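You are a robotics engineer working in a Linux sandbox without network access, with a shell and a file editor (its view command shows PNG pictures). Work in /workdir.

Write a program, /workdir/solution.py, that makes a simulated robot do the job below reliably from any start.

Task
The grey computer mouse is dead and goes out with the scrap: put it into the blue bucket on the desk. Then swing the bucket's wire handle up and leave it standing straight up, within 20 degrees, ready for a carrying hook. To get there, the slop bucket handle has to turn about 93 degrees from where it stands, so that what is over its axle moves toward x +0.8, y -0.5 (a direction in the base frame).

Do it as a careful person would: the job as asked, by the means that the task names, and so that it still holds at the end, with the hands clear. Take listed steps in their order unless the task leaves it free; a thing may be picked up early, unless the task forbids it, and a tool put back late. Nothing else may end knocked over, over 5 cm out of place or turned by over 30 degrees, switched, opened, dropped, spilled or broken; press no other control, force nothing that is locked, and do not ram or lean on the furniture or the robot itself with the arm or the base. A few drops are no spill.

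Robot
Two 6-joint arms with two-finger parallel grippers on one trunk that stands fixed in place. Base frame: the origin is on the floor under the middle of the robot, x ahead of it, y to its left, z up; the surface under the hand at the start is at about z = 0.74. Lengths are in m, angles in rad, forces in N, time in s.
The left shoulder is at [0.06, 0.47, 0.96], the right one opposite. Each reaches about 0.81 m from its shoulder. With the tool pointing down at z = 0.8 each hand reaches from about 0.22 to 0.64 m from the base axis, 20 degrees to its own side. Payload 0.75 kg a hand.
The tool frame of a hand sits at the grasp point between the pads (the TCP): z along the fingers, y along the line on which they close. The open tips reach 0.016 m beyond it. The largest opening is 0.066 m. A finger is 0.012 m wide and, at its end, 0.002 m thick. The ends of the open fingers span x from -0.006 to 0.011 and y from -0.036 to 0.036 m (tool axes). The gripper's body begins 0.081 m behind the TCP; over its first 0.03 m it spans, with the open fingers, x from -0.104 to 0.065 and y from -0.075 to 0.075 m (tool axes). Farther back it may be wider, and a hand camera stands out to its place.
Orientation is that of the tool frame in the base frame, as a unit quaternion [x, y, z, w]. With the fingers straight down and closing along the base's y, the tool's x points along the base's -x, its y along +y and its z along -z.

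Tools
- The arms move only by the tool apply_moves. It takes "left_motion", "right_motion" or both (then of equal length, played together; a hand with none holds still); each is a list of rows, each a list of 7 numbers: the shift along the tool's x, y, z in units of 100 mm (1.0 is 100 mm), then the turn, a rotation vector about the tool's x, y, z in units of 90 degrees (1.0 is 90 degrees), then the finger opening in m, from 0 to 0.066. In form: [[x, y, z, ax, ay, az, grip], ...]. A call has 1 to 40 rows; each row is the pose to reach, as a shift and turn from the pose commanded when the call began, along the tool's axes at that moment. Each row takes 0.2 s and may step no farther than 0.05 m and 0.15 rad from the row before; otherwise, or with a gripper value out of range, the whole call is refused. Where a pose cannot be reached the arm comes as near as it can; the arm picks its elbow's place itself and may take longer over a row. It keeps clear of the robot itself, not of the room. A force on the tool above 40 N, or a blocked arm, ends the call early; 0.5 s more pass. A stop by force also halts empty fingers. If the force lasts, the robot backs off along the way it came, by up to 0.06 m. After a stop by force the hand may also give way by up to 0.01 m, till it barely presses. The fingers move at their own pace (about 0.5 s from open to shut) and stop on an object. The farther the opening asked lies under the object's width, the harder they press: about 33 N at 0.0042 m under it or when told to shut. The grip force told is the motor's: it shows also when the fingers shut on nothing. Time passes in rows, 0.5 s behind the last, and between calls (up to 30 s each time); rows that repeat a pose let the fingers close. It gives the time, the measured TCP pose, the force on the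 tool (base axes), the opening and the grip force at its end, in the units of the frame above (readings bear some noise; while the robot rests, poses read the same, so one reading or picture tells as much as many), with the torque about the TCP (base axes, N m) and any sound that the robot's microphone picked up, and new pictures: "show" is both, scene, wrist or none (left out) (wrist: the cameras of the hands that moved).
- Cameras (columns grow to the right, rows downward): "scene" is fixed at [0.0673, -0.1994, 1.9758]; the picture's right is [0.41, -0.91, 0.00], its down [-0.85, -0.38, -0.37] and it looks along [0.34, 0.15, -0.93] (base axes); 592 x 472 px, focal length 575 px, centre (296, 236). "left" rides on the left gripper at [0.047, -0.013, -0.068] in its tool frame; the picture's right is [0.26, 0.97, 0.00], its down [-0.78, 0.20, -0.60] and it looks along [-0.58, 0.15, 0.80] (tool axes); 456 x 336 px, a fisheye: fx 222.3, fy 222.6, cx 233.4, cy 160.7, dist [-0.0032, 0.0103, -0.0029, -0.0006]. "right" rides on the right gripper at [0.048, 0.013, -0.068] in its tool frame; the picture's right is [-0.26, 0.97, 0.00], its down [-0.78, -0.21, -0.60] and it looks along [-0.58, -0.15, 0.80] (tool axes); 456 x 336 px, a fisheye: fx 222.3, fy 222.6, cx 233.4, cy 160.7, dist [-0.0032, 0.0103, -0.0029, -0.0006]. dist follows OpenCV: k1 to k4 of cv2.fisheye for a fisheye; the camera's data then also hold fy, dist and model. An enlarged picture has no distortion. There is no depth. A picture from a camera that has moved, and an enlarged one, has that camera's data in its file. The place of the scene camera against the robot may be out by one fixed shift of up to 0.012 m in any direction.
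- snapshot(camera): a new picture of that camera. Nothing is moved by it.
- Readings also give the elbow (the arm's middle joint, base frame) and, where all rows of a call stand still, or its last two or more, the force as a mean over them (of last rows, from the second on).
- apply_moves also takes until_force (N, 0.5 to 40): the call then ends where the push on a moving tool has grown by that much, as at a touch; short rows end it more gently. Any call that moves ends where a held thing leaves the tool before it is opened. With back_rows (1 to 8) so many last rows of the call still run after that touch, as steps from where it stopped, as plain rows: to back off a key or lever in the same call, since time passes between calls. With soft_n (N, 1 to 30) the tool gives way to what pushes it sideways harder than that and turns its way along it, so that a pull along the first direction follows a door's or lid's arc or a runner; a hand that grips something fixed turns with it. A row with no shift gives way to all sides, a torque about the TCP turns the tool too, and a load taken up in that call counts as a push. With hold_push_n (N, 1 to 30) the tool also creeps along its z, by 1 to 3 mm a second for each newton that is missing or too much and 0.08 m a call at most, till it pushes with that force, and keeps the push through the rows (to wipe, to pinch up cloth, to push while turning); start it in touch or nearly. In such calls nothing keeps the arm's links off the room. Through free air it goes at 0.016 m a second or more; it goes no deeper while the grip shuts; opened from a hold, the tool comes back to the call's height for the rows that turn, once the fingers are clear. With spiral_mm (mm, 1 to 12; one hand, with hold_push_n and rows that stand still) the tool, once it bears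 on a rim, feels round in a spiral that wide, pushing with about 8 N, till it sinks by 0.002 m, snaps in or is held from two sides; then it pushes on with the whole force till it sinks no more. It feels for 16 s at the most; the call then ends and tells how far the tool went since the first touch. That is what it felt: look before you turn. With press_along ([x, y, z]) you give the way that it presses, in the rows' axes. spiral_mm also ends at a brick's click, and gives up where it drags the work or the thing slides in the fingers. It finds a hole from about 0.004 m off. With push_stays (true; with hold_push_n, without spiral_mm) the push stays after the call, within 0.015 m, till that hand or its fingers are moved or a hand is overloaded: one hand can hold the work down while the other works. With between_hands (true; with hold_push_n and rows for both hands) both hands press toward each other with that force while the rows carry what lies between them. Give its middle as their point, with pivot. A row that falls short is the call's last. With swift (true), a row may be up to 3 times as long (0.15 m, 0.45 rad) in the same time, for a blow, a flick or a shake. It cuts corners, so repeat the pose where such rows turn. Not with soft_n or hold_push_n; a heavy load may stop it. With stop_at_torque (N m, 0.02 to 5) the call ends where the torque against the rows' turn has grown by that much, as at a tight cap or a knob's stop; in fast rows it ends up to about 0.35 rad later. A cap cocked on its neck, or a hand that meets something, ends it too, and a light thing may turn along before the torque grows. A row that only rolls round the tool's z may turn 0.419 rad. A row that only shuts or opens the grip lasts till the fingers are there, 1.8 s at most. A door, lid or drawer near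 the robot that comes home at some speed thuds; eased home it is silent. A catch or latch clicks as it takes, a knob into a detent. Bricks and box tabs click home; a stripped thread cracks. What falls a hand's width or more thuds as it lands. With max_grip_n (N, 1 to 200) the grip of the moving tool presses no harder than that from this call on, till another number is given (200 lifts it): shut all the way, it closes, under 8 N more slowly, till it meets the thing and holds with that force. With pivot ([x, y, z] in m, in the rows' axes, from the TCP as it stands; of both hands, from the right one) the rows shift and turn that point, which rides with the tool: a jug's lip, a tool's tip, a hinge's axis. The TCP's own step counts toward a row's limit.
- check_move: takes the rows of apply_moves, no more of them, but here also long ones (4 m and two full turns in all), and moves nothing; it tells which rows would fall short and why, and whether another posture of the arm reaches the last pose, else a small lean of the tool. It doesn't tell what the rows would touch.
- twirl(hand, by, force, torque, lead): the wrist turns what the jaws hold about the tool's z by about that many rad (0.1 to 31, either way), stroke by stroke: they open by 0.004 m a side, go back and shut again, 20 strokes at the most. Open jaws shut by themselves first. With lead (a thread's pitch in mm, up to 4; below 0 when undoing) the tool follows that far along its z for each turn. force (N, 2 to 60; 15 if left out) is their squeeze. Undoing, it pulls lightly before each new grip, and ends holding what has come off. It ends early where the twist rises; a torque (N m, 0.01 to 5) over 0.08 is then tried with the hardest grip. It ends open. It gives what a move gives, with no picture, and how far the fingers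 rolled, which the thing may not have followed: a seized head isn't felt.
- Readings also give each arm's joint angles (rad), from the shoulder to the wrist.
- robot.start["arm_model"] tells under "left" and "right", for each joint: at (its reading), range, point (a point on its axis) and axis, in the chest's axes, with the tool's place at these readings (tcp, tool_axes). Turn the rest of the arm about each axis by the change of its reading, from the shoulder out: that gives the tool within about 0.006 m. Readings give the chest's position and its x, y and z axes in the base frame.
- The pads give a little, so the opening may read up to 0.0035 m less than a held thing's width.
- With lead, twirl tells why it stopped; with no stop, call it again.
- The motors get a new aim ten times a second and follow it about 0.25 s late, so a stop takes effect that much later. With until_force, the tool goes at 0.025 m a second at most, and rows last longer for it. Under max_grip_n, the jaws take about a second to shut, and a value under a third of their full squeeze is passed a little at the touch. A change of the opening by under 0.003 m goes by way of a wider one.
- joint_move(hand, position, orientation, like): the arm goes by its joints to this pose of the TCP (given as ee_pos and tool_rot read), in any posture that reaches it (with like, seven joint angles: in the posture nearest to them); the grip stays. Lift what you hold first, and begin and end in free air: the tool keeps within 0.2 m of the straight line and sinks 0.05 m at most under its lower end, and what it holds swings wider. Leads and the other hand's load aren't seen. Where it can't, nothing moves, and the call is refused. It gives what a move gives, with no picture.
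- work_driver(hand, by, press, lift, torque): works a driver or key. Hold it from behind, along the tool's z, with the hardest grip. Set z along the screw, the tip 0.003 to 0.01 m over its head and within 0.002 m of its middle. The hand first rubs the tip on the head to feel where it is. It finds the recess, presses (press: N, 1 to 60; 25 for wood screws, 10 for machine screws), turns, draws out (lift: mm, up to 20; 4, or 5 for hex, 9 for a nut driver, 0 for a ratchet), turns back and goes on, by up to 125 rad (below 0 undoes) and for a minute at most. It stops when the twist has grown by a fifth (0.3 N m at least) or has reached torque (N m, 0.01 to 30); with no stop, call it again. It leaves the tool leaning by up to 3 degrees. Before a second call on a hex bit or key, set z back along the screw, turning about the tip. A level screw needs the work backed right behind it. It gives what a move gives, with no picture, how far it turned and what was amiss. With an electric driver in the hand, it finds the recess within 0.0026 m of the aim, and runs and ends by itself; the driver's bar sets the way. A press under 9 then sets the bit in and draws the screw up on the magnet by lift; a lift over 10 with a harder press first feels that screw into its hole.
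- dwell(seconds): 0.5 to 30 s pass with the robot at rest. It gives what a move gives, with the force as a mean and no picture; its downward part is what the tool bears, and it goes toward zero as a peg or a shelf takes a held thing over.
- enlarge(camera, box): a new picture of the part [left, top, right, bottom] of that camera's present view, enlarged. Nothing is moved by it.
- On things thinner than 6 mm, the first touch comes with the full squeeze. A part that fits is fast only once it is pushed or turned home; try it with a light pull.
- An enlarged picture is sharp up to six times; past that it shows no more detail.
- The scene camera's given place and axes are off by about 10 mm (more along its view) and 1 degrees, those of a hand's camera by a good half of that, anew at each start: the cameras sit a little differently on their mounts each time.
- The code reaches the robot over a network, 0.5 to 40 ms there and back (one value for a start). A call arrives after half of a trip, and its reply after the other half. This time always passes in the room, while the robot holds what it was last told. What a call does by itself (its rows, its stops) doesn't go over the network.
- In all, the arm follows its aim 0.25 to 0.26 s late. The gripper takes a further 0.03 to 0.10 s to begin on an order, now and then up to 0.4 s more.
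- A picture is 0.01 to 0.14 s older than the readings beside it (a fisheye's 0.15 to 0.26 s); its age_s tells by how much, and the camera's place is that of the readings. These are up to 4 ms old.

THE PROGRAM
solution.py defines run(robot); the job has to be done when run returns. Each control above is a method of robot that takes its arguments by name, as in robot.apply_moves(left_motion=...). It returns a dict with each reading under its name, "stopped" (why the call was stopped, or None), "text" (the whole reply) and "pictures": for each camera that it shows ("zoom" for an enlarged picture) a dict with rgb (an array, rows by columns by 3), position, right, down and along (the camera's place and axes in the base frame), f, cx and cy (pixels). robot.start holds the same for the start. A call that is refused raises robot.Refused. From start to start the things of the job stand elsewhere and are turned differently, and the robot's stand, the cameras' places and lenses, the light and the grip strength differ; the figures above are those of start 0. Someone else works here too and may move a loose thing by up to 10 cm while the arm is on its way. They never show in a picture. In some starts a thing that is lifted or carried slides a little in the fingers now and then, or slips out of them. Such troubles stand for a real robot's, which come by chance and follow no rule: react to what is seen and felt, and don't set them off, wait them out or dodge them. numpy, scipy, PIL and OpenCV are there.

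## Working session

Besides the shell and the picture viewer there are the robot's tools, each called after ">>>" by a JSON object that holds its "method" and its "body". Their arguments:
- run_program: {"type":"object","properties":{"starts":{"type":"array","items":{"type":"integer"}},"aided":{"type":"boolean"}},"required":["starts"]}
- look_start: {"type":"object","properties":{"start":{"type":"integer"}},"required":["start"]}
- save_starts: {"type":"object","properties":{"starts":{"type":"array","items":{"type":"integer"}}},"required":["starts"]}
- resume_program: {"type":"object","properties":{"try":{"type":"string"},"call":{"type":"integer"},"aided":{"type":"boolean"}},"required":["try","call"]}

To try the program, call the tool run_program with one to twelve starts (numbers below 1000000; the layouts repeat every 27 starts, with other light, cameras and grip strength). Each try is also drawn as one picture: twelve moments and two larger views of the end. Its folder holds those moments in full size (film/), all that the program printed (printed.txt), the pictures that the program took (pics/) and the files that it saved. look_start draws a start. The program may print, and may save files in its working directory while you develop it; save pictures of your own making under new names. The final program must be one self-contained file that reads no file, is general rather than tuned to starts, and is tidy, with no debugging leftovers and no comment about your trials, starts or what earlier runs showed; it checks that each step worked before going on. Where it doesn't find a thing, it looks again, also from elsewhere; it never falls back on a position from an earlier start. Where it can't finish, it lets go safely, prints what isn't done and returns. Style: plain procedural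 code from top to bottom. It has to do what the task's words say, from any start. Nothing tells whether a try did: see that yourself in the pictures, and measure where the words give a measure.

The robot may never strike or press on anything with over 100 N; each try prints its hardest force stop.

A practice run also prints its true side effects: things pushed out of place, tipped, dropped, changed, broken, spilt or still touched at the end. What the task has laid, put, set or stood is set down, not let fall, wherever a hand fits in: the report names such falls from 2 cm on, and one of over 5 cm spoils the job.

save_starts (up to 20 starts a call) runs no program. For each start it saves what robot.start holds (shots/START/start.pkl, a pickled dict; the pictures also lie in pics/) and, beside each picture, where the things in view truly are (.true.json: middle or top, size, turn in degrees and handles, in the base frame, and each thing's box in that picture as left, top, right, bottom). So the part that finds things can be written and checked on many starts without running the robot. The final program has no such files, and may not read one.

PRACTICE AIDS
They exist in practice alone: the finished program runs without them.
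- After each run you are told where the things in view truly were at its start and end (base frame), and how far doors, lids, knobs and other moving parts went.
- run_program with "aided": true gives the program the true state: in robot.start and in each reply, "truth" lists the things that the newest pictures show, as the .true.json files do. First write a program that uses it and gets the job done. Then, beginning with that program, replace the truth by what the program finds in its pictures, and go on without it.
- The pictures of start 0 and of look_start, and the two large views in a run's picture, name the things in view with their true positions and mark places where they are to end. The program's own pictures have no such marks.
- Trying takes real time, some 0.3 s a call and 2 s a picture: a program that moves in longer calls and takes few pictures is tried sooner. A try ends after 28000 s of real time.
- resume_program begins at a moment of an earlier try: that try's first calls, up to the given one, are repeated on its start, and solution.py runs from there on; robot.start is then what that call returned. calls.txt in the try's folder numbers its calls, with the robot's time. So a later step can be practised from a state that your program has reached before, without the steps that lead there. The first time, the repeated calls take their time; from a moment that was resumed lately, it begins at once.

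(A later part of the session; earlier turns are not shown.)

```bash
cd /workdir && sed -n 520,1050p solution.py
```

```text
        even = 1 - 0.4 * np.abs(sign)
        np.add.at(stamp, tuple((cells - corner).T[::-1]), np.column_stack([-0.6 * sign * u, -0.6 * sign * v, even * (u * u - v * v), even * 2 * u * v]))
        window = cv2.warpAffine(field, np.column_stack([np.eye(2), span - corner]), (stamp.shape[1] + 2 * span, stamp.shape[0] + 2 * span))
        _, score, _, where = cv2.minMaxLoc(cv2.matchTemplate(window, stamp, cv2.TM_CCORR))
        edges["found"] = edges["at"] + (np.array(where) - span) * cell
        finds.append((score / np.sqrt(len(cells) * edges["whole"]), state, edges))
    return sorted(finds, key=lambda find: -find[0])


def match(gradient, edges, blur):
    """Look across each expected edge for the real one, about `blur` pixels off."""
    steps = np.linspace(-2.5, 2.5, 21) * max(blur, 1.0)
    spots = (edges["at"][:, None] + steps[:, None] * edges["normals"][:, None]).astype(np.float32)
    g = cv2.remap(gradient, spots, None, cv2.INTER_LINEAR)
    across = np.sum(g * edges["normals"][:, None], -1)
    across = np.where(edges["contrast"][:, None] == 0, np.abs(across), np.maximum(-across * edges["contrast"][:, None], 0))
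    worth = (across ** 2 / (np.sum(g * g, -1) + 1e-6)) ** 4 * across ** 2 / (across ** 2 + 1)
    before, here, after = across[:, :-2], across[:, 1:-1], across[:, 2:]
    worth = worth[:, 1:-1] * (here >= before) * (here > after)
    best = np.arange(len(g)), np.argmax(worth * here ** 0.3 * np.exp(-0.25 * (steps[1:-1] / steps[14]) ** 2), 1)
    part = 0.5 * (before - after)[best] / np.minimum((before - 2 * here + after)[best], -1e-6)
    off = steps[1:-1][best[1]] + np.clip(part, -0.5, 0.5) * (steps[1] - steps[0])
    return dict(edges, found=edges["at"] + off[:, None] * edges["normals"], weight=worth[best], blur=blur, off=off)


def borne(edges):
    """How well each matched edge point bears the outline out, from 0 to 1."""
    return edges["weight"] * np.exp(-0.25 * (edges["off"] / edges["blur"]) ** 2)


def refine(world, picture, find, cover):
    """Fit a find to the picture's edges: the share of its outline that is borne out, the state and the matched edges."""
    _, state, edges = find
    grain = max(GRAIN[edges["thing"]] * edges["scale"], 1.0)
    gradient = slopes(picture, edges["thing"], max(0.7, 0.25 * grain))
    pins = [dict(edges, normals=np.tile(way, (len(edges["at"]), 1)), weight=np.full(len(edges["at"]), 1e4), blur=2 * grain)
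            for way in np.eye(2)]
    for _ in range(2):
        state = settle(world, picture, pins, state, cover)[0]
    for share in (1.5, 1.0, 0.7, 0.5, 0.35, 0.3):
        edges = outline(world, picture, edges["thing"], state)
        if len(edges["at"]) < 12 or edges["scale"] < 0.6 * find[2]["scale"]:
            return 0.0, state, edges
        edges = match(gradient, edges, max(share * grain, 0.6))
        state = settle(world, picture, [edges], state, cover)[0]
    return borne(edges).sum() / max(len(edges["at"]), IN_VIEW[edges["thing"]] * edges["whole"]), state, edges


def guessed(world, name, values):
    """States like the believed one, but for these values of one unknown."""
    states = np.tile(world["state"], (len(values), 1))
    states[:, SLOT[name]] = values
    return states


def grid(*axes):
    return np.stack(np.meshgrid(*axes, indexing="ij"), -1).reshape(-1, len(axes))


def believe(world, picture, marks, state, loose):
    """Take matched edges into the belief; as a thing that was moved, if they do not agree with what was known."""
    still, moved = (settle(world, picture, marks, state, cover) for cover in (world["cover"], loose))
    world["state"], world["cover"], _ = still if still[2] < moved[2] + 12 else moved


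# ---------------------------------------------------------------- keeping clear

def within(world, thing, points):
    """The points' x, y and z in a thing's own frame."""
    origin, axes = frame(world, thing)
    return np.moveaxis((points - origin) @ axes, -1, 0)


def furniture_distance(world, points):
    x, y, z = within(world, "desk", points)
    off = y - MONITOR_CENTRE[1]
    screen = np.maximum(MONITOR_RADIUS - np.hypot(x - MONITOR_CENTRE[0], np.clip(off, -MONITOR_HALF, MONITOR_HALF)), 0.6 - x)
    square = np.maximum(screen, 0) ** 2 + np.maximum(np.abs(off) - MONITOR_HALF, 0) ** 2
    for box in FURNITURE:
        square = np.minimum(square, sum((v - np.clip(v, low, high)) ** 2 for v, (low, high) in zip((x, y, z), box)))
    return np.minimum(np.sqrt(square), np.hypot(np.maximum(points[..., 0] - BEAM_FRONT, 0), np.maximum(z - BEAM_TOP, 0)))


def desk_distance(world, points):
    return points[..., 2] - DESK_TOP


def desk_under(world, points):
    """How far these points are from leaving the open part of the desk."""
    x, y, _ = within(world, "desk", points)
    return np.min([x - np.interp(np.abs(y), CUT_OUT[:, 1], CUT_OUT[:, 0]), 0.66 - x, 0.62 - np.abs(y)], 0)


def bucket_distance(world, points):
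    x, y, z = within(world, "bucket", points)
    r, wall = np.hypot(x, y), np.interp(z, [DESK_TOP, BUCKET_TOP], [FOOT_RADIUS, MOUTH_RADIUS]) - 0.002
    lip = np.hypot(r - (RIM_RADIUS - 0.005), z - (BUCKET_TOP - 0.005)) - 0.005
    return np.minimum(np.hypot(r - wall, np.maximum(z - BUCKET_TOP, 0)) - 0.003, lip)


def handle_distance(world, points):
    out, along, across = within(world, "handle", points)
    wire = np.hypot(np.hypot(np.maximum(out, 0), along) - WIRE_RADIUS, np.hypot(across, np.minimum(out, 0))) - WIRE_THICK
    grip = np.hypot(np.hypot(out - WIRE_RADIUS, across), np.maximum(np.abs(along) - GRIP_HALF + GRIP_THICK, 0))
    return np.minimum(wire, grip - GRIP_THICK)


def ball_distance(points, centres, radii):
    square = np.sum(points ** 2, -1)[..., None] - 2 * points @ centres.T + np.sum(centres ** 2, -1)
    return (np.sqrt(np.abs(square)) - radii).min(-1)


def mouse_distance(world, points):
    origin, axes = frame(world, "mouse")
    return ball_distance(points, origin + MOUSE_BALLS[:, :3] @ axes.T, MOUSE_BALLS[:, 3])


OBSTACLES = {"furniture": furniture_distance, "desk": desk_distance, "bucket": bucket_distance,
             "handle": handle_distance, "mouse": mouse_distance}


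def clearance(world, hand, q, load=None, touch=(), skip=()):
    """The least gap (m) round the arm at the postures q, or -1 where it cannot stand so.

    The fingers and their load may touch what `touch` names; what `skip` names is left out."""
    fit = joint_room(q - joint_error(world, hand)) > 0.06
    gap = np.full(fit.shape, -1.0)
    points, radii = arm_balls(hand, q[fit], OPEN, load)
    other = other_hand(hand)
    centres, sizes = arm_balls(other, PARKED[other] if "other arm" in skip else joints(world, other))
    d = ball_distance(points, centres[::3], sizes[::3] + 0.035)
    for name, distance in OBSTACLES.items():
        if name not in skip and not (name == "mouse" and load):
            some = slice(LINK_ENDS[4] if name in touch else None)
            d[:, some] = np.minimum(d[:, some], distance(world, points[:, some]))
    inner, outer = slice(0, LINK_ENDS[1], 2), slice(LINK_ENDS[3], None)
    own = (np.linalg.norm(points[:, outer, None] - points[:, None, inner], axis=-1) - radii[inner]).min(-1)
    foot = np.linalg.norm(points[:, outer] - SHOULDER[hand] + 0.06 * UP, axis=-1) - 0.11
    d[:, outer] = np.minimum(d[:, outer], np.minimum(own, foot))
    gap[fit] = (d - radii).min(-1)
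    return gap


def rim_gap(world, hand, q, load):
    """The arm's distance from the column that the bucket's rim, ears and spout cover; within it, a rising hand would hook them."""
    points, radii = arm_balls(hand, q, OPEN, load)
    x, y, z = within(world, "bucket", points)
    beyond = np.array([np.hypot(x, y) - SPOUT_RADIUS, z - BUCKET_TOP])
    return (np.hypot(*np.maximum(beyond, 0)) + np.minimum(beyond.max(0), 0) - radii).min(-1)


def between(a, b):
    n = int(np.abs((b - a) * [1, 1, 1, 0.4, 0.5, 0.3]).max() / 0.035) + 2
    return a + np.linspace(0, 1, n)[:, None] * (b - a)


def route(world, hand, goal, margin):
    """Postures from where the arm stands to the goal that keep it clear of everything and its load over the desk, or None."""
    start, load = joints(world, hand), load_of(world, hand)
    rng = np.random.default_rng(0)
    weight = np.array([1, 1, 0.8, 0.3, 0.4, 0.2])

    def gaps(q):
        rows = [rim_gap(world, hand, q, load), clearance(world, hand, q, load)]
        if load:
            carried = np.array([tool_pose(hand, q)[0], chain(tool_pose(hand, q), load)[0]])
            rows.extend(desk_under(world, carried) - 0.15 * desk_distance(world, carried))
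        return np.array(rows)

    ends = np.array([start, goal])
    at_ends = gaps(ends)[:, None]

    def free(q):
        """Near a cramped end the margin is eased, least so at the bucket."""
        away = np.linalg.norm((q[:, None] - ends) * weight, axis=-1)
        eased = at_ends - 0.004 + 0.3 * away ** 2
        eased[0] += 5 * margin * away
        return np.all(gaps(q) >= np.minimum(margin, eased.min(-1)), 0)

    if free(between(start, goal)).all():
        return between(start, goal)[1:]
    trees = [([start], [-1]), ([goal], [-1])]
    low, high = np.maximum(ends.min(0) - 0.8, JOINT_LOW), np.minimum(ends.max(0) + 0.8, JOINT_HIGH)
    for k in range(600):
        target, met = rng.uniform(low, high), False
        for reach, (nodes, parents) in zip((12, None), trees[::1 if k % 2 else -1]):
            nearest = np.argmin(np.linalg.norm((np.array(nodes) - target) * weight, axis=1))
            steps = between(nodes[nearest], target)[1:reach]
            count = np.argmin(np.r_[free(steps), False])
            if count == 0:
                break
            target, met = steps[count - 1], reach is None and count == len(steps)
            nodes.append(target)
            parents.append(nearest)
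        if met:
            break
    else:
        return None
    halves = []
    for nodes, parents in trees:
        trail = [len(nodes) - 1]
        while parents[trail[-1]] >= 0:
            trail.append(parents[trail[-1]])
        halves.append([nodes[i] for i in trail])
    corners = halves[0][::-1] + halves[1][1:]
    path = np.vstack([between(a, b) for a, b in zip(corners, corners[1:])])
    for _ in range(80):
        i, j = np.sort(rng.choice(len(path), 2, replace=False))
        cut = between(path[i], path[j])
        if free(cut).all():
            path = np.vstack([path[:i], cut, path[j + 1:]])
    return path[1:]


# ---------------------------------------------------------------- planning

PARKED = {"left": np.array([0.5, -0.7, 1.9, 0.0, 1.7, 0.0]), "right": np.array([0.0, -0.75, 2.25, 0.0, 1.45, 0.0])}
STAND_OFF = 0.08                  # from where a hand takes its first close look
ROOMY = 0.004                     # the least worth at which a plan is not cramped
PRESS = 0.005                     # how far below a surface a load is aimed, so that it surely rests on it
MOUSE_SEAT = DESK_TOP + 0.0015    # between the bare desk and the top of the mouse pad


def optimum(worth, centre, spread, first=1500, rounds=5, count=200):
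    """The best worth and values that a narrowing random search finds within centre +- spread."""
    rng = np.random.default_rng(1)
    best, width = np.zeros((1, len(centre))), 1.0
    for n in [first] + [count] * rounds:
        trials = best[rng.integers(len(best), size=n)] + width * rng.uniform(-1, 1, (n, len(centre)))
        trials = np.vstack([best, np.clip(trials, -1, 1)])
        worths = np.nan_to_num(worth(centre + trials * spread), nan=-9.0)
        best, width = trials[np.argsort(-worths)[:8]], min(0.55 * width, 0.4)
    return worths.max(), centre + best[0] * spread


def ease(q):
    """A cost (m of clearance) for postures near a joint's limit, or so stretched that friction reads as a great force."""
    return 0.06 * np.minimum(joint_room(q) - 0.3, 0) - 0.4 * np.minimum(q[..., 2] - 0.9, 0) ** 2


def hold(tilt, side):
    """The tool's pose in the mouse's frame for a pinch of its buttons; a tilt above 0 leans the hand beyond the nose."""
    axes = turn(1, tilt) @ tool_axes(-UP, np.multiply.outer(np.where(side > 0, 1, -1), [0.0, 1.0, 0.0]))
    rearward = np.multiply.outer(np.minimum(tilt, 0), [0.018, 0.0, -0.005])
    return PINCH + rearward - PAD * axes[..., 2], axes


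def backed(pose, by):
    return pose[0] - by * pose[1][..., 2], pose[1]


def pinch_worth(world, hand, mouse, tilt, side):
    """How freely a hand comes to this hold on a mouse that lies so."""
    origin, axes = hold(tilt, side)
    body = origin[:, None] + LINK_BALLS[4][:, :3] @ np.swapaxes(axes, 1, 2)
    over = (ball_distance(body, MOUSE_BALLS[:, :3], MOUSE_BALLS[:, 3]) - LINK_BALLS[4][:, 3]).min(1)
    q = np.array([posture(hand, *backed(chain(mouse, (origin, axes)), by)) for by in (0.0, STAND_OFF)])
    gap = np.minimum(clearance(world, hand, q, touch=["desk"], skip=["mouse", "other arm"]), over)
    return (np.minimum(gap, 0.035) + ease(q)).min(0) - 0.004 * np.abs(q[1] - q[0]).max(-1) - 0.008 * (side > 0)


def bucket_postures(world, hand, load, v, height):
    """Postures that hold the mouse at a height over the bucket's floor; v is its shift, yaw, roll and pitch."""
    centre = frame(world, "bucket")[0]
    axes = turn(2, bearing(SHOULDER[hand] - centre) + v[..., 2]) @ turn(0, v[..., 3]) @ turn(1, v[..., 4])
    lowest = (axes[..., 2, :] @ MOUSE_SKIN.T).min(-1)
    origin = centre + np.stack([v[..., 0], v[..., 1], BUCKET_FLOOR + height - lowest], -1)
    return posture(hand, *chain((origin, axes), inverse(load)))


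def floor_pose(world, hand, load, height, inertia, **effort):
    """How well, and how, a held mouse can be brought so low in the bucket: clear of the wall and as flat as may be."""
    def worth(v):
        q = bucket_postures(world, hand, load, v, height)
        gap = clearance(world, hand, q, load, touch=["desk"], skip=["other arm"])
        rolled = q[:, 5] - joints(world, hand)[5]
        return np.minimum(gap, 0.02) + 0.3 * ease(q) - 0.008 * v[:, 4] ** 2 - 0.03 * v[:, 3] ** 2 - inertia * rolled ** 2

    return optimum(worth, np.array([0, 0, 0, 0, -0.3]), np.array([0.05, 0.05, np.pi, 0.25, 1.0]), **effort)


def ascent(world, hand, v, bottom, merit):
    """The least gap on the way, and the postures that take the held mouse from its pose v at a height to above the rim.

    `merit` rates a step by its pose, its posture and the gap round it."""
    load = load_of(world, hand)
    path = [bucket_postures(world, hand, load, v, bottom)]
    for height in np.linspace(bottom, BUCKET_TOP - BUCKET_FLOOR + 0.04, 16)[1:]:
        def worth(trials):
            q = bucket_postures(world, hand, load, trials, height)
            gap = clearance(world, hand, np.array([q, (q + path[-1]) / 2]), load, touch=["desk"]).min(0)
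            return merit(trials, q, gap) + 0.3 * ease(q) - 0.03 * np.sum((q - path[-1]) ** 2, -1)

        v = optimum(worth, v, np.array([0.015, 0.015, 0.1, 0.08, 0.15]), first=100, rounds=2, count=60)[1]
        path.append(bucket_postures(world, hand, load, v, height))
    return clearance(world, hand, np.array(path), load, touch=["desk"]).min(), np.array(path)


def plan_hoist(world, hand):
    """The ascent of the held mouse from where it is: level, out from under the rim and far from the desk's edge."""
    def merit(v, q, gap):
        safe = np.minimum(desk_under(world, tool_pose(hand, q)[0]), 0.13) - 0.2 * np.sum(v[:, 3:] ** 2, -1) + 2 * ease(q)
        return np.minimum(gap, 0.025) + np.minimum(rim_gap(world, hand, q, load_of(world, hand)), 0.016) + 0.35 * safe

    (origin, axes), centre = frame(world, "mouse"), frame(world, "bucket")[0]
    angles = Rotation.from_matrix(axes).as_euler("ZXY") - [bearing(SHOULDER[hand] - centre), 0, 0]
    return ascent(world, hand, np.r_[(origin - centre)[:2], angles], origin[2] + (MOUSE_SKIN @ axes[2]).min() - BUCKET_FLOOR, merit)


def plan_entry(world, hand, bottom):
    """The least gap on the way, and the postures that take the mouse, held as it is, from above the rim down to a height."""
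    v = floor_pose(world, hand, load_of(world, hand), bottom, 0.001, first=6000, rounds=7)[1]
    gap, path = ascent(world, hand, v, bottom, lambda v, q, gap: np.minimum(gap, 0.035))
    return gap, path[::-1]


def place_worth(world, pose):
    """How safely the mouse lies at these poses: off the desk's edge, the bucket and the furniture."""
    balls = pose[0][:, None] + MOUSE_BALLS[:, :3] @ np.swapaxes(pose[1], 1, 2)
    gaps = [0.35 * desk_under(world, balls), bucket_distance(world, balls) - 0.02, furniture_distance(world, balls) - 0.02]
    return np.minimum(np.min(gaps, (0, 2)), 0.035)


def plan_pick(world):
    """Hand, tilt and side for the next pick, and where to set the mouse down; no place if it can go into the bucket.

    Only the nearer arm reaches the bucket's floor, and best with the mouse's nose toward it."""
    mouse, tilts = frame(world, "mouse"), np.radians([-45, -25, 0, 25, 45])
    near = min(HANDS, key=lambda hand: np.linalg.norm(frame(world, "bucket")[0] - SHOULDER[hand]))
    into = {side: [floor_pose(world, near, inverse(hold(tilt, side)), -PRESS, 0.0, rounds=4, count=100)[0] for tilt in tilts]
            for side in (-1, 1)}

    def last_worth(pose, tilt, side):
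        entry = np.where(side > 0, np.interp(tilt, tilts, into[1]) - 0.002, np.interp(tilt, tilts, into[-1]))
        worths = np.array([pinch_worth(world, near, pose, tilt, side) - 0.004 * tilt ** 2, 0.015 + np.maximum(entry, -0.06)])
        return 0.8 * worths.min(0) + 0.2 * worths.mean(0)

    def place(v):
        return v[..., 2:4] @ np.eye(2, 3) + MOUSE_SEAT * UP, turn(2, v[..., 4] * np.sign(SHOULDER[near][1]))

    direct, v = optimum(lambda v: last_worth(mouse, v[:, 0], v[:, 1]), np.zeros(2), np.array([0.85, 1]), first=200, rounds=1)
    plans = [(direct + 0.01, near, *v, None)]
    for hand in HANDS if direct < ROOMY else ():
        def worth(v, blend=0.3):
            first = pinch_worth(world, hand, mouse, v[:, 0], v[:, 1]) - 0.004 * v[:, 0] ** 2
            pose = place(np.where(first[:, None] > -ROOMY, v, np.nan))
            worths = np.array([first, pinch_worth(world, hand, pose, v[:, 0], v[:, 1]), place_worth(world, pose),
                               last_worth(pose, v[:, 5], -1)])
            return (1 - blend) * worths.min(0) + blend * worths.mean(0)

        v = optimum(worth, np.array([-0.08, 0, 0.38, 0.0, 2.2, 0.45]), np.array([0.93, 1, 0.14, 0.3, 0.8, 0.4]), first=8000, rounds=7)[1]
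        plans.append((np.nan_to_num(worth(v[None], 0.0)[0], nan=-9.0), hand, v[0], v[1], place(v)))
    return max(plans, key=lambda plan: plan[0])[1:]


def shove_path(mouse, v):
    """Where a shove leaves the mouse, and the tool's poses for it.

    v tells at which bearing round the mouse the fingertips push, how far, and the hand's leans (along, across) and side."""
    touch = heading(v[..., 0]) * [0.05, 0.028, 0]
    way = -unit(heading(v[..., 0]) * [0.028, 0.05, 0])
    length, lean, across = v[..., 1:2], v[..., 2:3], np.cross(UP, way)
    axes = tool_axes(-UP - np.tan(lean) * way - np.tan(v[..., 3:4]) * across, np.where(v[..., 4:5] > 0, 1, -1) * across)
    pushing = touch - 0.015 * np.maximum(lean, 0) * way + 0.018 * UP - 0.015 * axes[..., 2]
    beside = pushing - 0.012 * way
    above = beside + 0.02 * UP - 0.06 * axes[..., 2]
    angle = length[..., 0] * np.cross(touch, way)[..., 2] / 0.035 ** 2    # pushed off its middle, the mouse turns
    half, whole = (chain(mouse, ((turn(2, t * angle / 2) @ (t * length * way)[..., None])[..., 0], turn(2, t * angle))) for t in (0.5, 1))
    steps = (mouse, above), (mouse, beside), (half, pushing), (whole, pushing), (whole, beside), (whole, above)
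    return whole, [chain(pose, (point, axes)) for pose, point in steps]


def plan_shove(world):
    """By which hand and how the mouse is best pushed to where it is easier to take; None if no push helps."""
    mouse = frame(world, "mouse")

    def handy(hand, pose, tilt):
        covered = np.maximum(within(world, "desk", pose[0] + pose[1] @ PINCH)[0] - RISER_FRONT + 0.08, 0)
        return np.fmax(pinch_worth(world, hand, pose, tilt, -1), -0.02) + place_worth(world, pose) - covered

    plans = []
    for hand in HANDS:
        def worth(v):
            moved, poses = shove_path(mouse, v)
            q = np.array([posture(hand, *pose) for pose in poses])
            q[:, (joint_room(q).min(0) < 0.1) | (np.abs(np.diff(q, axis=0)).max((0, 2)) > 1)] = np.nan
            gap = clearance(world, hand, q, touch=["desk"], skip=["mouse", "other arm"]).min(0)
            cost = 0.1 * v[:, 1] + 0.005 * (v[:, 2] + v[:, 3] ** 2) + np.maximum(0.02 - gap, 0)
            return np.where(gap > 0.005, handy(hand, moved, v[:, 5]) - cost, gap - 2)

        best, v = optimum(worth, np.array([0, 0.065, 0, 0, 0, 0]), np.array([np.pi, 0.04, 0.8, 1.0, 1, 0.85]), first=6000)
        plans.append((best, hand, v))
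    best, hand, v = max(plans, key=lambda plan: plan[0])
    now = handy(hand, (mouse[0][None], mouse[1][None]), np.linspace(-0.85, 0.85, 9)).max()
    return (hand, v) if best > now - 0.012 else None


def lifting_axes(world, lift, v):
    """At a lift from the side where the handle lies: the wire's axes (outward, along, onward) and the tool's.

    The stance v tells where on the wire's arc the fingers are (0 at the grip), and the hand's tilt about
    the wire, its swing along the wire and its twist."""
    wire = turn(2, world["state"][SLOT["bucket"]][2] + world["handle side"]) @ turn(1, -lift) @ turn(2, v[..., 0])
    return wire, wire @ turn(1, -v[..., 1]) @ turn(2, v[..., 2]) @ turn(0, v[..., 3]) @ tool_axes([-1.0, 0.0, 0.0], UP)


def girth(v):
    """The handle's half thickness where the fingers meet it."""
    return np.interp(np.abs(v[..., :1]), [0.24, 0.34], [GRIP_THICK, WIRE_THICK])


def scoop_pose(world, v, rise, deeper=0.0):
    """The tool's pose as its lower fingertip goes from under the lying handle (rise 0) up past the rim (1)."""
    wire, axes = lifting_axes(world, 0.0, v)
    nearer = np.sum(axes @ (FINGER_TIP[0] - FINGER_TIP[2]) * wire[..., 0], -1, keepdims=True) < 0
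    corner = np.where(nearer, FINGER_TIP[0], FINGER_TIP[2]) - np.sign(np.cos(v[..., 3:4])) * [0, OPEN / 2, 0]
    height = 0.032 * rise - (0.007 + (girth(v) + 0.012) / np.cos(v[..., 1:2])) * (1 - rise)
    radius = RIM_RADIUS + girth(v) - np.interp(height, [0.019, 0.032], [0.004, 0.009]) - deeper
    tip = frame(world, "handle")[0] + radius * wire[..., 0] + height * UP
    return chain((tip, axes), (-corner, np.eye(3)))


def pushing_pose(world, lift, v, across=0.0):
    """The tool's pose with the handle at this lift lying on the lower finger (across 0), the upper one (1) or between.

    The handle does not slide up a steeply tilted pad, so there it stays near the fingertip."""
    wire, axes = lifting_axes(world, lift, v)
    slack = OPEN - 2 * girth(v)[..., 0] - 0.024 * np.abs(np.sin(v[..., 3]))
    depth = np.interp(v[..., 1], [0.0, 0.4], [0.022, 0.011]) / np.cos(v[..., 2]) ** 0.7
    seat = np.stack([0.0025 + 0 * slack, np.sign(np.cos(v[..., 3])) * slack * (across - 0.5), 0.015 - depth], -1)
    return chain((frame(world, "handle")[0] + WIRE_RADIUS * wire[..., 0], axes), (-seat, np.eye(3)))


def sweep_pose(world, low, high, share):
    """The tool's pose from where the handle has cleared the rim (share 0) to upright (1), between two stances."""
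    first = np.arcsin((0.32 + 0.1 * low[..., 1]) / np.maximum(np.cos(low[..., 0]), 0.55))
    low = low - np.multiply.outer(np.clip(low[..., 1], 0, first), [0, 1, 0, 0])
    return pushing_pose(world, first + share * (np.pi / 2 - first), low + share * (high - low))


def plan_lift(world):
    """How well the handle can be swung up, by which hand, and that hand's low and high stances."""
    def stances(v):
        return v[..., :4], v[..., [0, 4, 5, 6]]

    plans = []
    for hand, twist, (arc, spread) in product(HANDS, (0, np.pi), ((0.0, 0.22), (0.78, 0.33), (-0.78, 0.33))):
        def worth(v):
            poses = [scoop_pose(world, v, rise) for rise in (0.0, 1.0)]
            poses += [sweep_pose(world, *stances(v), share) for share in np.linspace(0, 1, 6)]
            q = np.array([posture(hand, *pose) for pose in (backed(poses[0], STAND_OFF), *poses, backed(poses[-1], 0.06))])
            q[:, joint_room(q).min(0) < 0.06] = np.nan
            gap = clearance(world, hand, q, touch=["bucket"], skip=["handle", "mouse"])
            awkward = (v - [0, 0.5, 0, twist, -0.2, 0, twist]) ** 2 @ [0.02, 0.02, 0.006, 0.06, 0.004, 0.004, 0.02]
            thin = 1.5 * (GRIP_THICK - girth(v)[:, 0])
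            return (np.minimum(gap, 0.03) + 0.6 * ease(q)).min(0) - awkward - thin - 0.004 * np.sum(np.diff(q, axis=0) ** 2, (0, 2))

        best, v = optimum(worth, np.array([arc, 0.35, 0, twist, -0.45, 0, twist]), np.array([spread, 0.55, 1.05, 0.3, 0.55, 1.1, 0.5]),
                          first=3000, rounds=7, count=150)
        plans.append((best, hand, *stances(v)))
    return max(plans, key=lambda plan: plan[0])


def plan_lookout(world, point):
    """How well a hand's camera can be brought to look at a point: the worth, the hand and its posture."""
    plans = []
    for hand in HANDS:
        def stand(v):
            axes = turn(0, v[..., 0]) @ turn(1, v[..., 1]) @ tool_axes(-UP, heading(v[..., 2]))
            return point - v[..., 3:] * (axes @ [-0.35, 0, 0.94]), axes

        def worth(v):
            q, eye = posture(hand, *stand(v)), chain(stand(v), world[hand + " camera"])[0]
            ray = point + np.linspace(0.1, 1, 12)[:, None, None] * (eye - point)
            view = np.minimum(bucket_distance(world, ray), furniture_distance(world, ray)).min(0)
            return np.minimum(clearance(world, hand, q), 0.05) + ease(q) + 0.5 * np.minimum(view, 0.07) - 0.02 * v[:, 3]

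        best, v = optimum(worth, np.array([0, 0, 0, 0.25]), np.array([0.7, 0.7, np.pi, 0.1]))
        plans.append((best, hand, posture(hand, *stand(v))))
    return max(plans, key=lambda plan: plan[0])


# ---------------------------------------------------------------- moving the arms

def note(world, reply):
    """Take in the readings. What was learnt of an arm's play fades as it moves on."""
    for hand in HANDS:
        read = np.delete(reply[hand + "_joint angles"], 2) * JOINT_SIGN[hand]
        keep, play = np.exp(-np.linalg.norm(read - world[hand].get("read", read))), hand + " play"
        world["state"][SLOT[play]] *= keep
        world["cover"][SLOT[play], :] *= keep
        world["cover"][:, SLOT[play]] *= keep
        world["cover"] = loosened(world["cover"], play, np.sqrt(1 - keep ** 2) * np.array(DOUBT[play]))
        world[hand].update(read=read, width=reply[hand + "_grip_width"])


def rest(world, hand):
    """After a stop, an arm is commanded to where it stands."""
    world[hand].update(aim=tool_pose(hand, world[hand]["read"]), lead=np.zeros(6))


def lever(hand, q):
    """How far the hand's weight stands out from the shoulder; the shoulder's friction grows with it."""
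    centre, axes = links(hand, q)[3]
    return np.linalg.norm((centre + 0.06 * axes[:, 0] - SHOULDER[hand])[:2])


def resample(hand, path, step):
    """The path as rows of even pace, with a gentle beginning and end."""
    t = np.linspace(0, len(path) - 1, 20 * len(path) + 200)
    fine = np.column_stack([np.interp(t, np.arange(len(path)), joint) for joint in path.T])
    p, r = tool_pose(hand, fine)
    twist = np.linalg.norm(rotvec(r[1:] @ np.swapaxes(r[:-1], 1, 2)), axis=1)
    cost = np.max([np.linalg.norm(np.diff(p, axis=0), axis=1) / step, twist / min(0.1, 6 * step),
                   np.abs(np.diff(fine, axis=0)).max(1) / 0.12], axis=0)
    run = np.r_[0, np.cumsum(cost)]
    pace = np.r_[0.5, np.ones(max(0, int(np.ceil(run[-1] - 1.3)))), 0.55, 0.25]
    marks = np.cumsum(pace) / pace.sum() * run[-1]
    return np.column_stack([np.interp(marks, run, joint) for joint in fine.T])


def send(world, hand, positions, axes, **options):
    """Play tool poses as rows. Tells whether they ran without a stop."""
    arm = world[hand]
    for k in range(0, len(positions), 40):
        (p0, r0), p, r = arm["aim"], positions[k:k + 40], axes[k:k + 40]
        rows = np.column_stack([(p - p0) @ r0 * 10, rotvec(r0.T @ r) / (np.pi / 2), np.full(len(p), arm["grip"])])
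        reply = world["robot"].apply_moves(**{hand + "_motion": rows.tolist()}, **options)
        note(world, reply)
        arm["aim"] = p[-1], r[-1]
        if reply["stopped"]:
```

```bash
cd /workdir && sed -n 1050,1400p solution.py
```

```text
        if reply["stopped"]:
            rest(world, hand)
            return False
    return True


def drive(world, hand, path, step=0.03):
    """Follow postures; the command leads each joint by what friction holds it back."""
    arm = world[hand]
    goals = resample(hand, np.vstack([arm["read"], path - joint_error(world, hand)]), step)
    commands, turned_at, wanted = [], arm["read"].copy(), arm["lead"].copy()
    for goal in np.vstack([goals, goals[-1]]):
        moving = np.abs(goal - turned_at) > 0.003
        full = FRICTION * np.sign(goal - turned_at)
        if full[1] < 0:
            full[1] = -arm["lag"] * lever(hand, goal)
        wanted[moving], turned_at[moving] = full[moving], goal[moving]
        arm["lead"] = arm["lead"] + np.clip(wanted - arm["lead"], -0.018, 0.018)
        commands.append(np.clip(goal + arm["lead"], JOINT_LOW, JOINT_HIGH))
    if not send(world, hand, *tool_pose(hand, np.array(commands))):
        return False
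    arm["lead"] = commands[-1] - arm["read"]
    if np.abs(arm["lead"]).max() > 0.12:
        return repose(world, hand, goals[-1])
    learn(arm, hand, goals[-1], rising=wanted[1] < 0)
    return True


def learn(arm, hand, goal, rising):
    """Put a part of the miss down to the rising shoulder's friction, and a part of the rest to where the command stands."""
    miss = np.clip(arm["read"] - goal, -0.02, 0.02)
    if rising and lever(hand, goal) > 0.25:
        arm["lag"] = np.clip(arm["lag"] + 0.6 * miss[1] / lever(hand, goal), 0.03, 0.15)
        miss[1] = 0.0
    (p0, r0), (p1, r1) = tool_pose(hand, goal), tool_pose(hand, goal + 0.35 * miss)
    arm["aim"] = arm["aim"][0] + p1 - p0, r1 @ r0.T @ arm["aim"][1]


def repose(world, hand, q):
    """Go to a posture by the joints, when the wrist has ended up turned another way than planned."""
    robot, (p, r) = world["robot"], tool_pose(hand, q)
    try:
        reply = robot.joint_move(hand=hand, position=p.tolist(), orientation=Rotation.from_matrix(r).as_quat().tolist(),
                                 like=np.insert(q * JOINT_SIGN[hand], 2, 0.0).tolist())
    except robot.Refused:
        rest(world, hand)
        return False
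    note(world, reply)
    world[hand].update(aim=(p, r), lead=np.clip(q - world[hand]["read"], -0.06, 0.06))
    if reply["stopped"]:
        rest(world, hand)
    return not reply["stopped"]


def glide(world, hand, poses, step=0.015, exact=False):
    """Move the tool in straight lines through these poses; with `exact`, correct until it is at the last."""
    for _ in range(3 if exact else 1):
        path = joints(world, hand)[None]
        for pose in poses:
            path = np.vstack([path, straight(hand, path[-1], *pose)])
            if joint_room(path[1:] - joint_error(world, hand)).min() < 0 or np.abs(np.diff(path, axis=0)).max() > 1.0:
                return False
        if not drive(world, hand, path[1:], step):
            return False
        poses = poses[-1:]
        if np.linalg.norm(frame(world, hand)[0] - poses[0][0]) < 0.0025:
            break
    return True


def fingers(world, hand, opening):
    """Open or shut the fingers with the arm at rest."""
    world[hand]["grip"] = opening
    p, r = world[hand]["aim"]
    return send(world, hand, np.tile(p, (4, 1)), np.tile(r, (4, 1, 1)))


def back_off(world, hand, by):
    """Draw the fingers straight back, or as far as the arm can."""
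    return any(glide(world, hand, [backed(frame(world, hand), share * by)]) for share in (1.0, 0.5))


# ---------------------------------------------------------------- looking

# The share of its outline that a picture has to bear out before a thing counts as seen.
SURE = {"mouse": 0.39, "bucket": 0.3, "handle": 0.38, "desk": 0.33, "left": 0.48, "right": 0.48}
SHIFTED = {"mouse": [0.08, 0.08, 0.002, 3.0, 0.02, 0.02], "bucket": [0.08, 0.08, 0.05]}
SLID = [0.006, 0.002, 0.006, 0.06, 0.06, 0.5]
YAWS = np.radians(np.arange(-180, 180, 12))
CAMERAS = ("scene", "scene", "left", "right")    # in the order in which they are tried


def look(world, camera, around=None, span=0.0):
    """A picture with the robot at rest; from the scene camera, it can be enlarged to a span round a point."""
    robot = world["robot"]
    note(world, robot.dwell(seconds=0.5))
    if around is None:
        picture = prepared(world, camera, robot.snapshot(camera=camera)["pictures"][camera])
        return picture if camera == "scene" else calibrated(world, picture)
    whole, eye = robot.start["pictures"]["scene"], frame(world, "scene camera")
    half = whole["f"] * span / np.linalg.norm(around - eye[0])
    centre = np.clip(pixels(whole, eye, around[None])[0], half, np.array(whole["rgb"].shape[1::-1]) - half)
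    box = np.r_[centre - half, centre + half].round().astype(int).tolist()
    return prepared(world, camera, robot.enlarge(camera=camera, box=box)["pictures"]["zoom"])


def may_lie(world, state):
    """Tells whether the mouse can be where this state has it."""
    middle = frame(world, "mouse", state)[0] + 0.02 * UP
    return desk_under(world, middle) > -0.02 and min(furniture_distance(world, middle), bucket_distance(world, middle)) > 0.01


def fits(world, picture, thing, states, reach, cover, count):
    """The best fits of a thing near these states or where it is thought to be, as (quality, state, edges)."""
    finds = seek(world, picture, thing, states, reach)[:count] + seek(world, picture, thing, [world["state"]], 0.006)
    found = (refine(world, picture, find, cover) for find in finds)
    return sorted((fit for fit in found if thing != "mouse" or may_lie(world, fit[1])), key=lambda fit: -fit[0])


def spot(world, picture, thing, states, reach, loose, count=3, credit=0.0):
    """Take a thing into the belief if the picture shows it near these states. Tells whether it does.

    A fit that lies where the thing was expected may be poorer by `credit`."""
    expected = frame(world, thing)
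    for quality, state, edges in fits(world, picture, thing, states, reach, loose, count):
        shift, turned = chain(inverse(expected), frame(world, thing, state))
        if quality + credit * (np.linalg.norm(shift) < 0.03 and np.linalg.norm(rotvec(turned)) < 0.2) > SURE[thing]:
            believe(world, picture, [edges], state, loose)
            return True
    return False


def varied(world, name, *steps):
    """States like the believed one, with one unknown changed by every combination of these steps."""
    return guessed(world, name, world["state"][SLOT[name]] + grid(*steps))


def calibrated(world, picture):
    """Find how a hand's camera sits on its mount, from the open fingers' outlines against the lighter of two backgrounds."""
    hand, steps = picture["camera"], [-0.005, 0.0, 0.005]
    if world[hand]["calibrated"] or world[hand]["width"] < OPEN - 0.003:
        return picture
    both = dict(picture, rgb=np.maximum(picture["rgb"], world["robot"].start["pictures"][hand]["rgb"]))
    mounts = varied(world, hand + " camera", steps, steps, np.linspace(-0.018, 0.018, 13), [0], [0], [0])
    world[hand]["calibrated"] = spot(world, both, hand, mounts, 0.008, world["cover"], 20)
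    return prepared(world, hand, picture)


def support(world, picture, things, states):
    """How well the picture bears out the outlines of these things, for each of these states."""
    scores = np.zeros(len(states))
    for thing in things:
        gradient = slopes(picture, thing, 1.0)
        for k, state in enumerate(states):
            edges = outline(world, picture, thing, state)
            if len(edges["at"]):
                scores[k] += np.sum(borne(match(gradient, edges, 0.0015 * edges["scale"])) - 0.3)
    return scores


def mouse_states(world, steps):
    """States with the mouse turned every way about its middle, and that shifted by these steps."""
    v = grid(steps, steps, [0], YAWS)
    pinches = frame(world, "mouse")[0] + v[:, :3] + turn(2, v[:, 3]) @ PINCH
    return guessed(world, "mouse", np.column_stack([pinches, v[:, 3], np.zeros((len(v), 2))]))


def see_mouse(world, picture, credit=0.1):
    """Find the mouse near where it is thought to lie, however it is turned."""
    loose = loosened(world["cover"], "mouse", SHIFTED["mouse"])
    spreads = [[0.0]] if picture["camera"] == "scene" else [[0.0], [0.0, -0.045, 0.045, -0.09, 0.09]]
    world["mouse seen"] = any(spot(world, picture, "mouse", mouse_states(world, steps), 0.05, loose, 4 * len(steps), credit)
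                              for steps in spreads)
    return world["mouse seen"]


def see_load(world, picture):
    """Measure how the mouse sits between the fingers."""
    world["cover"] = loosened(world["cover"], "mouse", 0.3 * np.array(SLID))
    pivoted = varied(world, "mouse", [0], [0], [0], [0], [0], np.radians(np.arange(-20, 61, 8)) * -1)
    return spot(world, picture, "mouse", pivoted, 0.012, loosened(world["cover"], "mouse", SLID), 4, 0.1)


def see_bucket(world, picture, close=False):
    """Find the bucket near where it is thought to stand. From close by, too little of it shows to tell that it was moved."""
    if close:
        return spot(world, picture, "bucket", [world["state"]], 0.025, loosened(world["cover"], "bucket", [0.006, 0.006, 0]))
    steps = [0.0, -0.06, 0.06]
    return spot(world, picture, "bucket", varied(world, "bucket", steps, steps, [0]), 0.05,
                loosened(world["cover"], "bucket", SHIFTED["bucket"]), 4)


def handle_states(world, lifts, turns):
    """States with the handle at each of these lifts and the bucket turned on by each of these angles."""
    states = np.repeat(varied(world, "bucket", [0], [0], turns), len(lifts), axis=0)
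    states[:, SLOT["handle"]] = grid(turns, lifts)[:, 1:]
    return states


def see_handle(world, picture, lifts):
    """Find the handle at one of these lifts, if need be on a bucket that has turned a little."""
    for turns in ([0.0], [-0.3, -0.2, -0.1, 0.1, 0.2, 0.3]):
        loose = loosened(loosened(world["cover"], "handle", [1.0]), "bucket", [0, 0, max(turns)])
        if spot(world, picture, "handle", handle_states(world, lifts, turns), 0.012, loose, 4):
            return True
    return False


def see_turn(world, picture, lifts):
    """Find from spout and handle how the bucket is turned, with the handle at one of these lifts. Tells whether that is sure."""
    states = handle_states(world, lifts, np.radians(np.arange(-180, 180, 4)))
    scores = support(world, picture, ["bucket", "handle"], states)
    world["state"] = states[np.argmax(scores)]
    world["cover"] = loosened(loosened(world["cover"], "bucket", [0, 0, 0.1]), "handle", [0.02])
    rivals = frame(world, "handle", states)[1][..., 0] @ frame(world, "handle")[1][:, 0] < np.cos(0.4)
    return see_handle(world, picture, world["state"][SLOT["handle"]]) or scores.max() > scores[rivals].max() + 5


# ---------------------------------------------------------------- getting about and searching

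NEAR, LEG = 0.1, 0.15    # a gap that a shifted bucket could close, and how far the hand goes there between two looks


def bucket_moved(world):
    """Tells whether the bucket is seen to stand elsewhere than was thought."""
    before = frame(world, "bucket")[0]
    return see_bucket(world, look(world, "scene")) and np.linalg.norm(frame(world, "bucket")[0] - before) > 0.015


def follow(world, hand, path):
    """Take an arm through these postures; near the bucket it goes leg by leg, with a look before each."""
    load = load_of(world, hand)
    while len(path):
        near = rim_gap(world, hand, path, load) < NEAR
        far = np.linalg.norm(tool_pose(hand, path)[0] - frame(world, hand)[0], axis=1) > LEG
        count = max(np.argmax(np.r_[(near & far)[:-3], False, False, False, True]), 1)
        if not drive(world, hand, path[:count], 0.02 if load else 0.03):
            return False
        path = path[count:]
        if len(path) and bucket_moved(world):
            return False
    return True


def travel(world, hand, goal):
    """Take an arm to a posture through free air."""
    if clearance(world, hand, goal[None], load_of(world, hand))[0] < 0:
        return False
    routes = (route(world, hand, goal, margin) for margin in (0.04, 0.025, 0.012))
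    path = next((path for path in routes if path is not None), None)
    return path is not None and follow(world, hand, path)


def park(world, hand):
    """Take an arm out of the way and out of the scene camera's view of the desk."""
    for _ in range(3):
        if np.abs(joints(world, hand) - PARKED[hand]).max() < 0.15 or travel(world, hand, PARKED[hand]):
            return
    raise Unfinished(f"the {hand} arm finds no free way back")


def peer(world, point):
    """A picture of a place from the hand that can look at it best, or None."""
    worth, hand, q = plan_lookout(world, point)
    if worth < 0.01:
        return None
    park(world, other_hand(hand))
    return look(world, hand) if travel(world, hand, q) else None


def find_desk(world):
    states = guessed(world, "desk", grid([0.0], np.arange(-0.3, 0.41, 0.1)))
    if not any(spot(world, look(world, camera), "desk", states, 0.1, world["cover"]) for camera in CAMERAS):
        raise Unfinished("the desk is not to be seen")


def find_bucket(world):
    """Find the bucket anywhere on the desk."""
    states = guessed(world, "bucket", grid([0.42], np.arange(-0.6, 0.61, 0.1), [world["state"][SLOT["bucket"]][2]]))
    loose = loosened(world["cover"], "bucket", [0.3, 0.3, 0])
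    if not any(spot(world, look(world, camera), "bucket", states, 0.15, loose) for camera in CAMERAS):
        raise Unfinished("the bucket is not to be seen")


def find_handle(world, lifts):
    """Find how the bucket is turned and at which of these lifts its handle is."""
    for _ in range(2):
        picture = look(world, "scene", frame(world, "handle")[0], 0.2)
        if see_bucket(world, picture) and see_turn(world, picture, lifts):
            return
    axle, axes = frame(world, "handle")
    for side in turn(2, np.radians([0, 180, 90, -90])):
        picture = peer(world, axle + 1.1 * WIRE_RADIUS * side @ axes[:, 0])
        if picture is not None and see_bucket(world, picture, close=True) and see_handle(world, picture, lifts):
            return
    raise Unfinished("the bucket's handle is not to be seen")


def expect_mouse(world, place):
    assume(world, "mouse", [*(place * [1, 1, 0] + MOUSE_SEAT * UP + PINCH), 0, 0, 0], DOUBT["mouse"])
    return frame(world, "mouse")[0] + 0.02 * UP


def find_mouse(world):
    """Search the desk for the mouse, part by part; failing that, look with a hand into the bucket and wherever else it may hide."""
    last, bucket = frame(world, "mouse")[0], frame(world, "bucket")[0]
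    parts = frame(world, "desk")[0] + grid([0.45], np.arange(-0.5, 0.51, 0.2), [0.0])
    parts = sorted(parts, key=lambda place: np.linalg.norm(place - last))
    for place in parts:
        picture = look(world, "scene", expect_mouse(world, place), 0.22)
        for quality, state, _ in fits(world, picture, "mouse", mouse_states(world, [0.0, -0.12, 0.12]), 0.07, world["cover"], 12)[:1]:
            world["state"][SLOT["mouse"]] = state[SLOT["mouse"]]
            if quality > 0.3 and see_mouse(world, look(world, "scene", frame(world, "mouse")[0], 0.12), 0.0):
                return
    for place in [last, bucket, *(bucket + 0.19 * heading(np.radians([-90, 90]))), *parts]:
        middle = expect_mouse(world, place)
        picture = peer(world, middle) if may_lie(world, world["state"]) else None
        if picture is not None and see_mouse(world, picture, 0.0):
            return
    raise Unfinished("the mouse is not to be seen")


def survey(world, lifts=LYING):
    """With the arms out of the way, see how the bucket stands."""
    find_bucket(world)
    for hand in HANDS:
        park(world, hand)
    find_handle(world, lifts)


# ---------------------------------------------------------------- the mouse

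def lying(world):
    """The mouse's pose, set level."""
    origin, axes = frame(world, "mouse")
    level = turn(2, bearing(axes[:, 0]))
    return origin + (axes - level) @ PINCH, level


def pass_mouse(world, holder, pose, doubt):
    """Note that the mouse, at this pose, now moves with that hand, or with none."""
    world["holder"] = holder
    origin, axes = chain(inverse(frame(world, holder)), pose) if holder else pose
    assume(world, "mouse", [*(origin + axes @ PINCH), *Rotation.from_matrix(axes).as_euler("ZXY")], doubt)


def release(world, hand, seat):
    """Open the fingers over a surface of this height."""
    origin, axes = lying(world)
    fingers(world, hand, OPEN)
    pass_mouse(world, None, (origin * [1, 1, 0] + seat * UP, axes), SHIFTED["mouse"])
```

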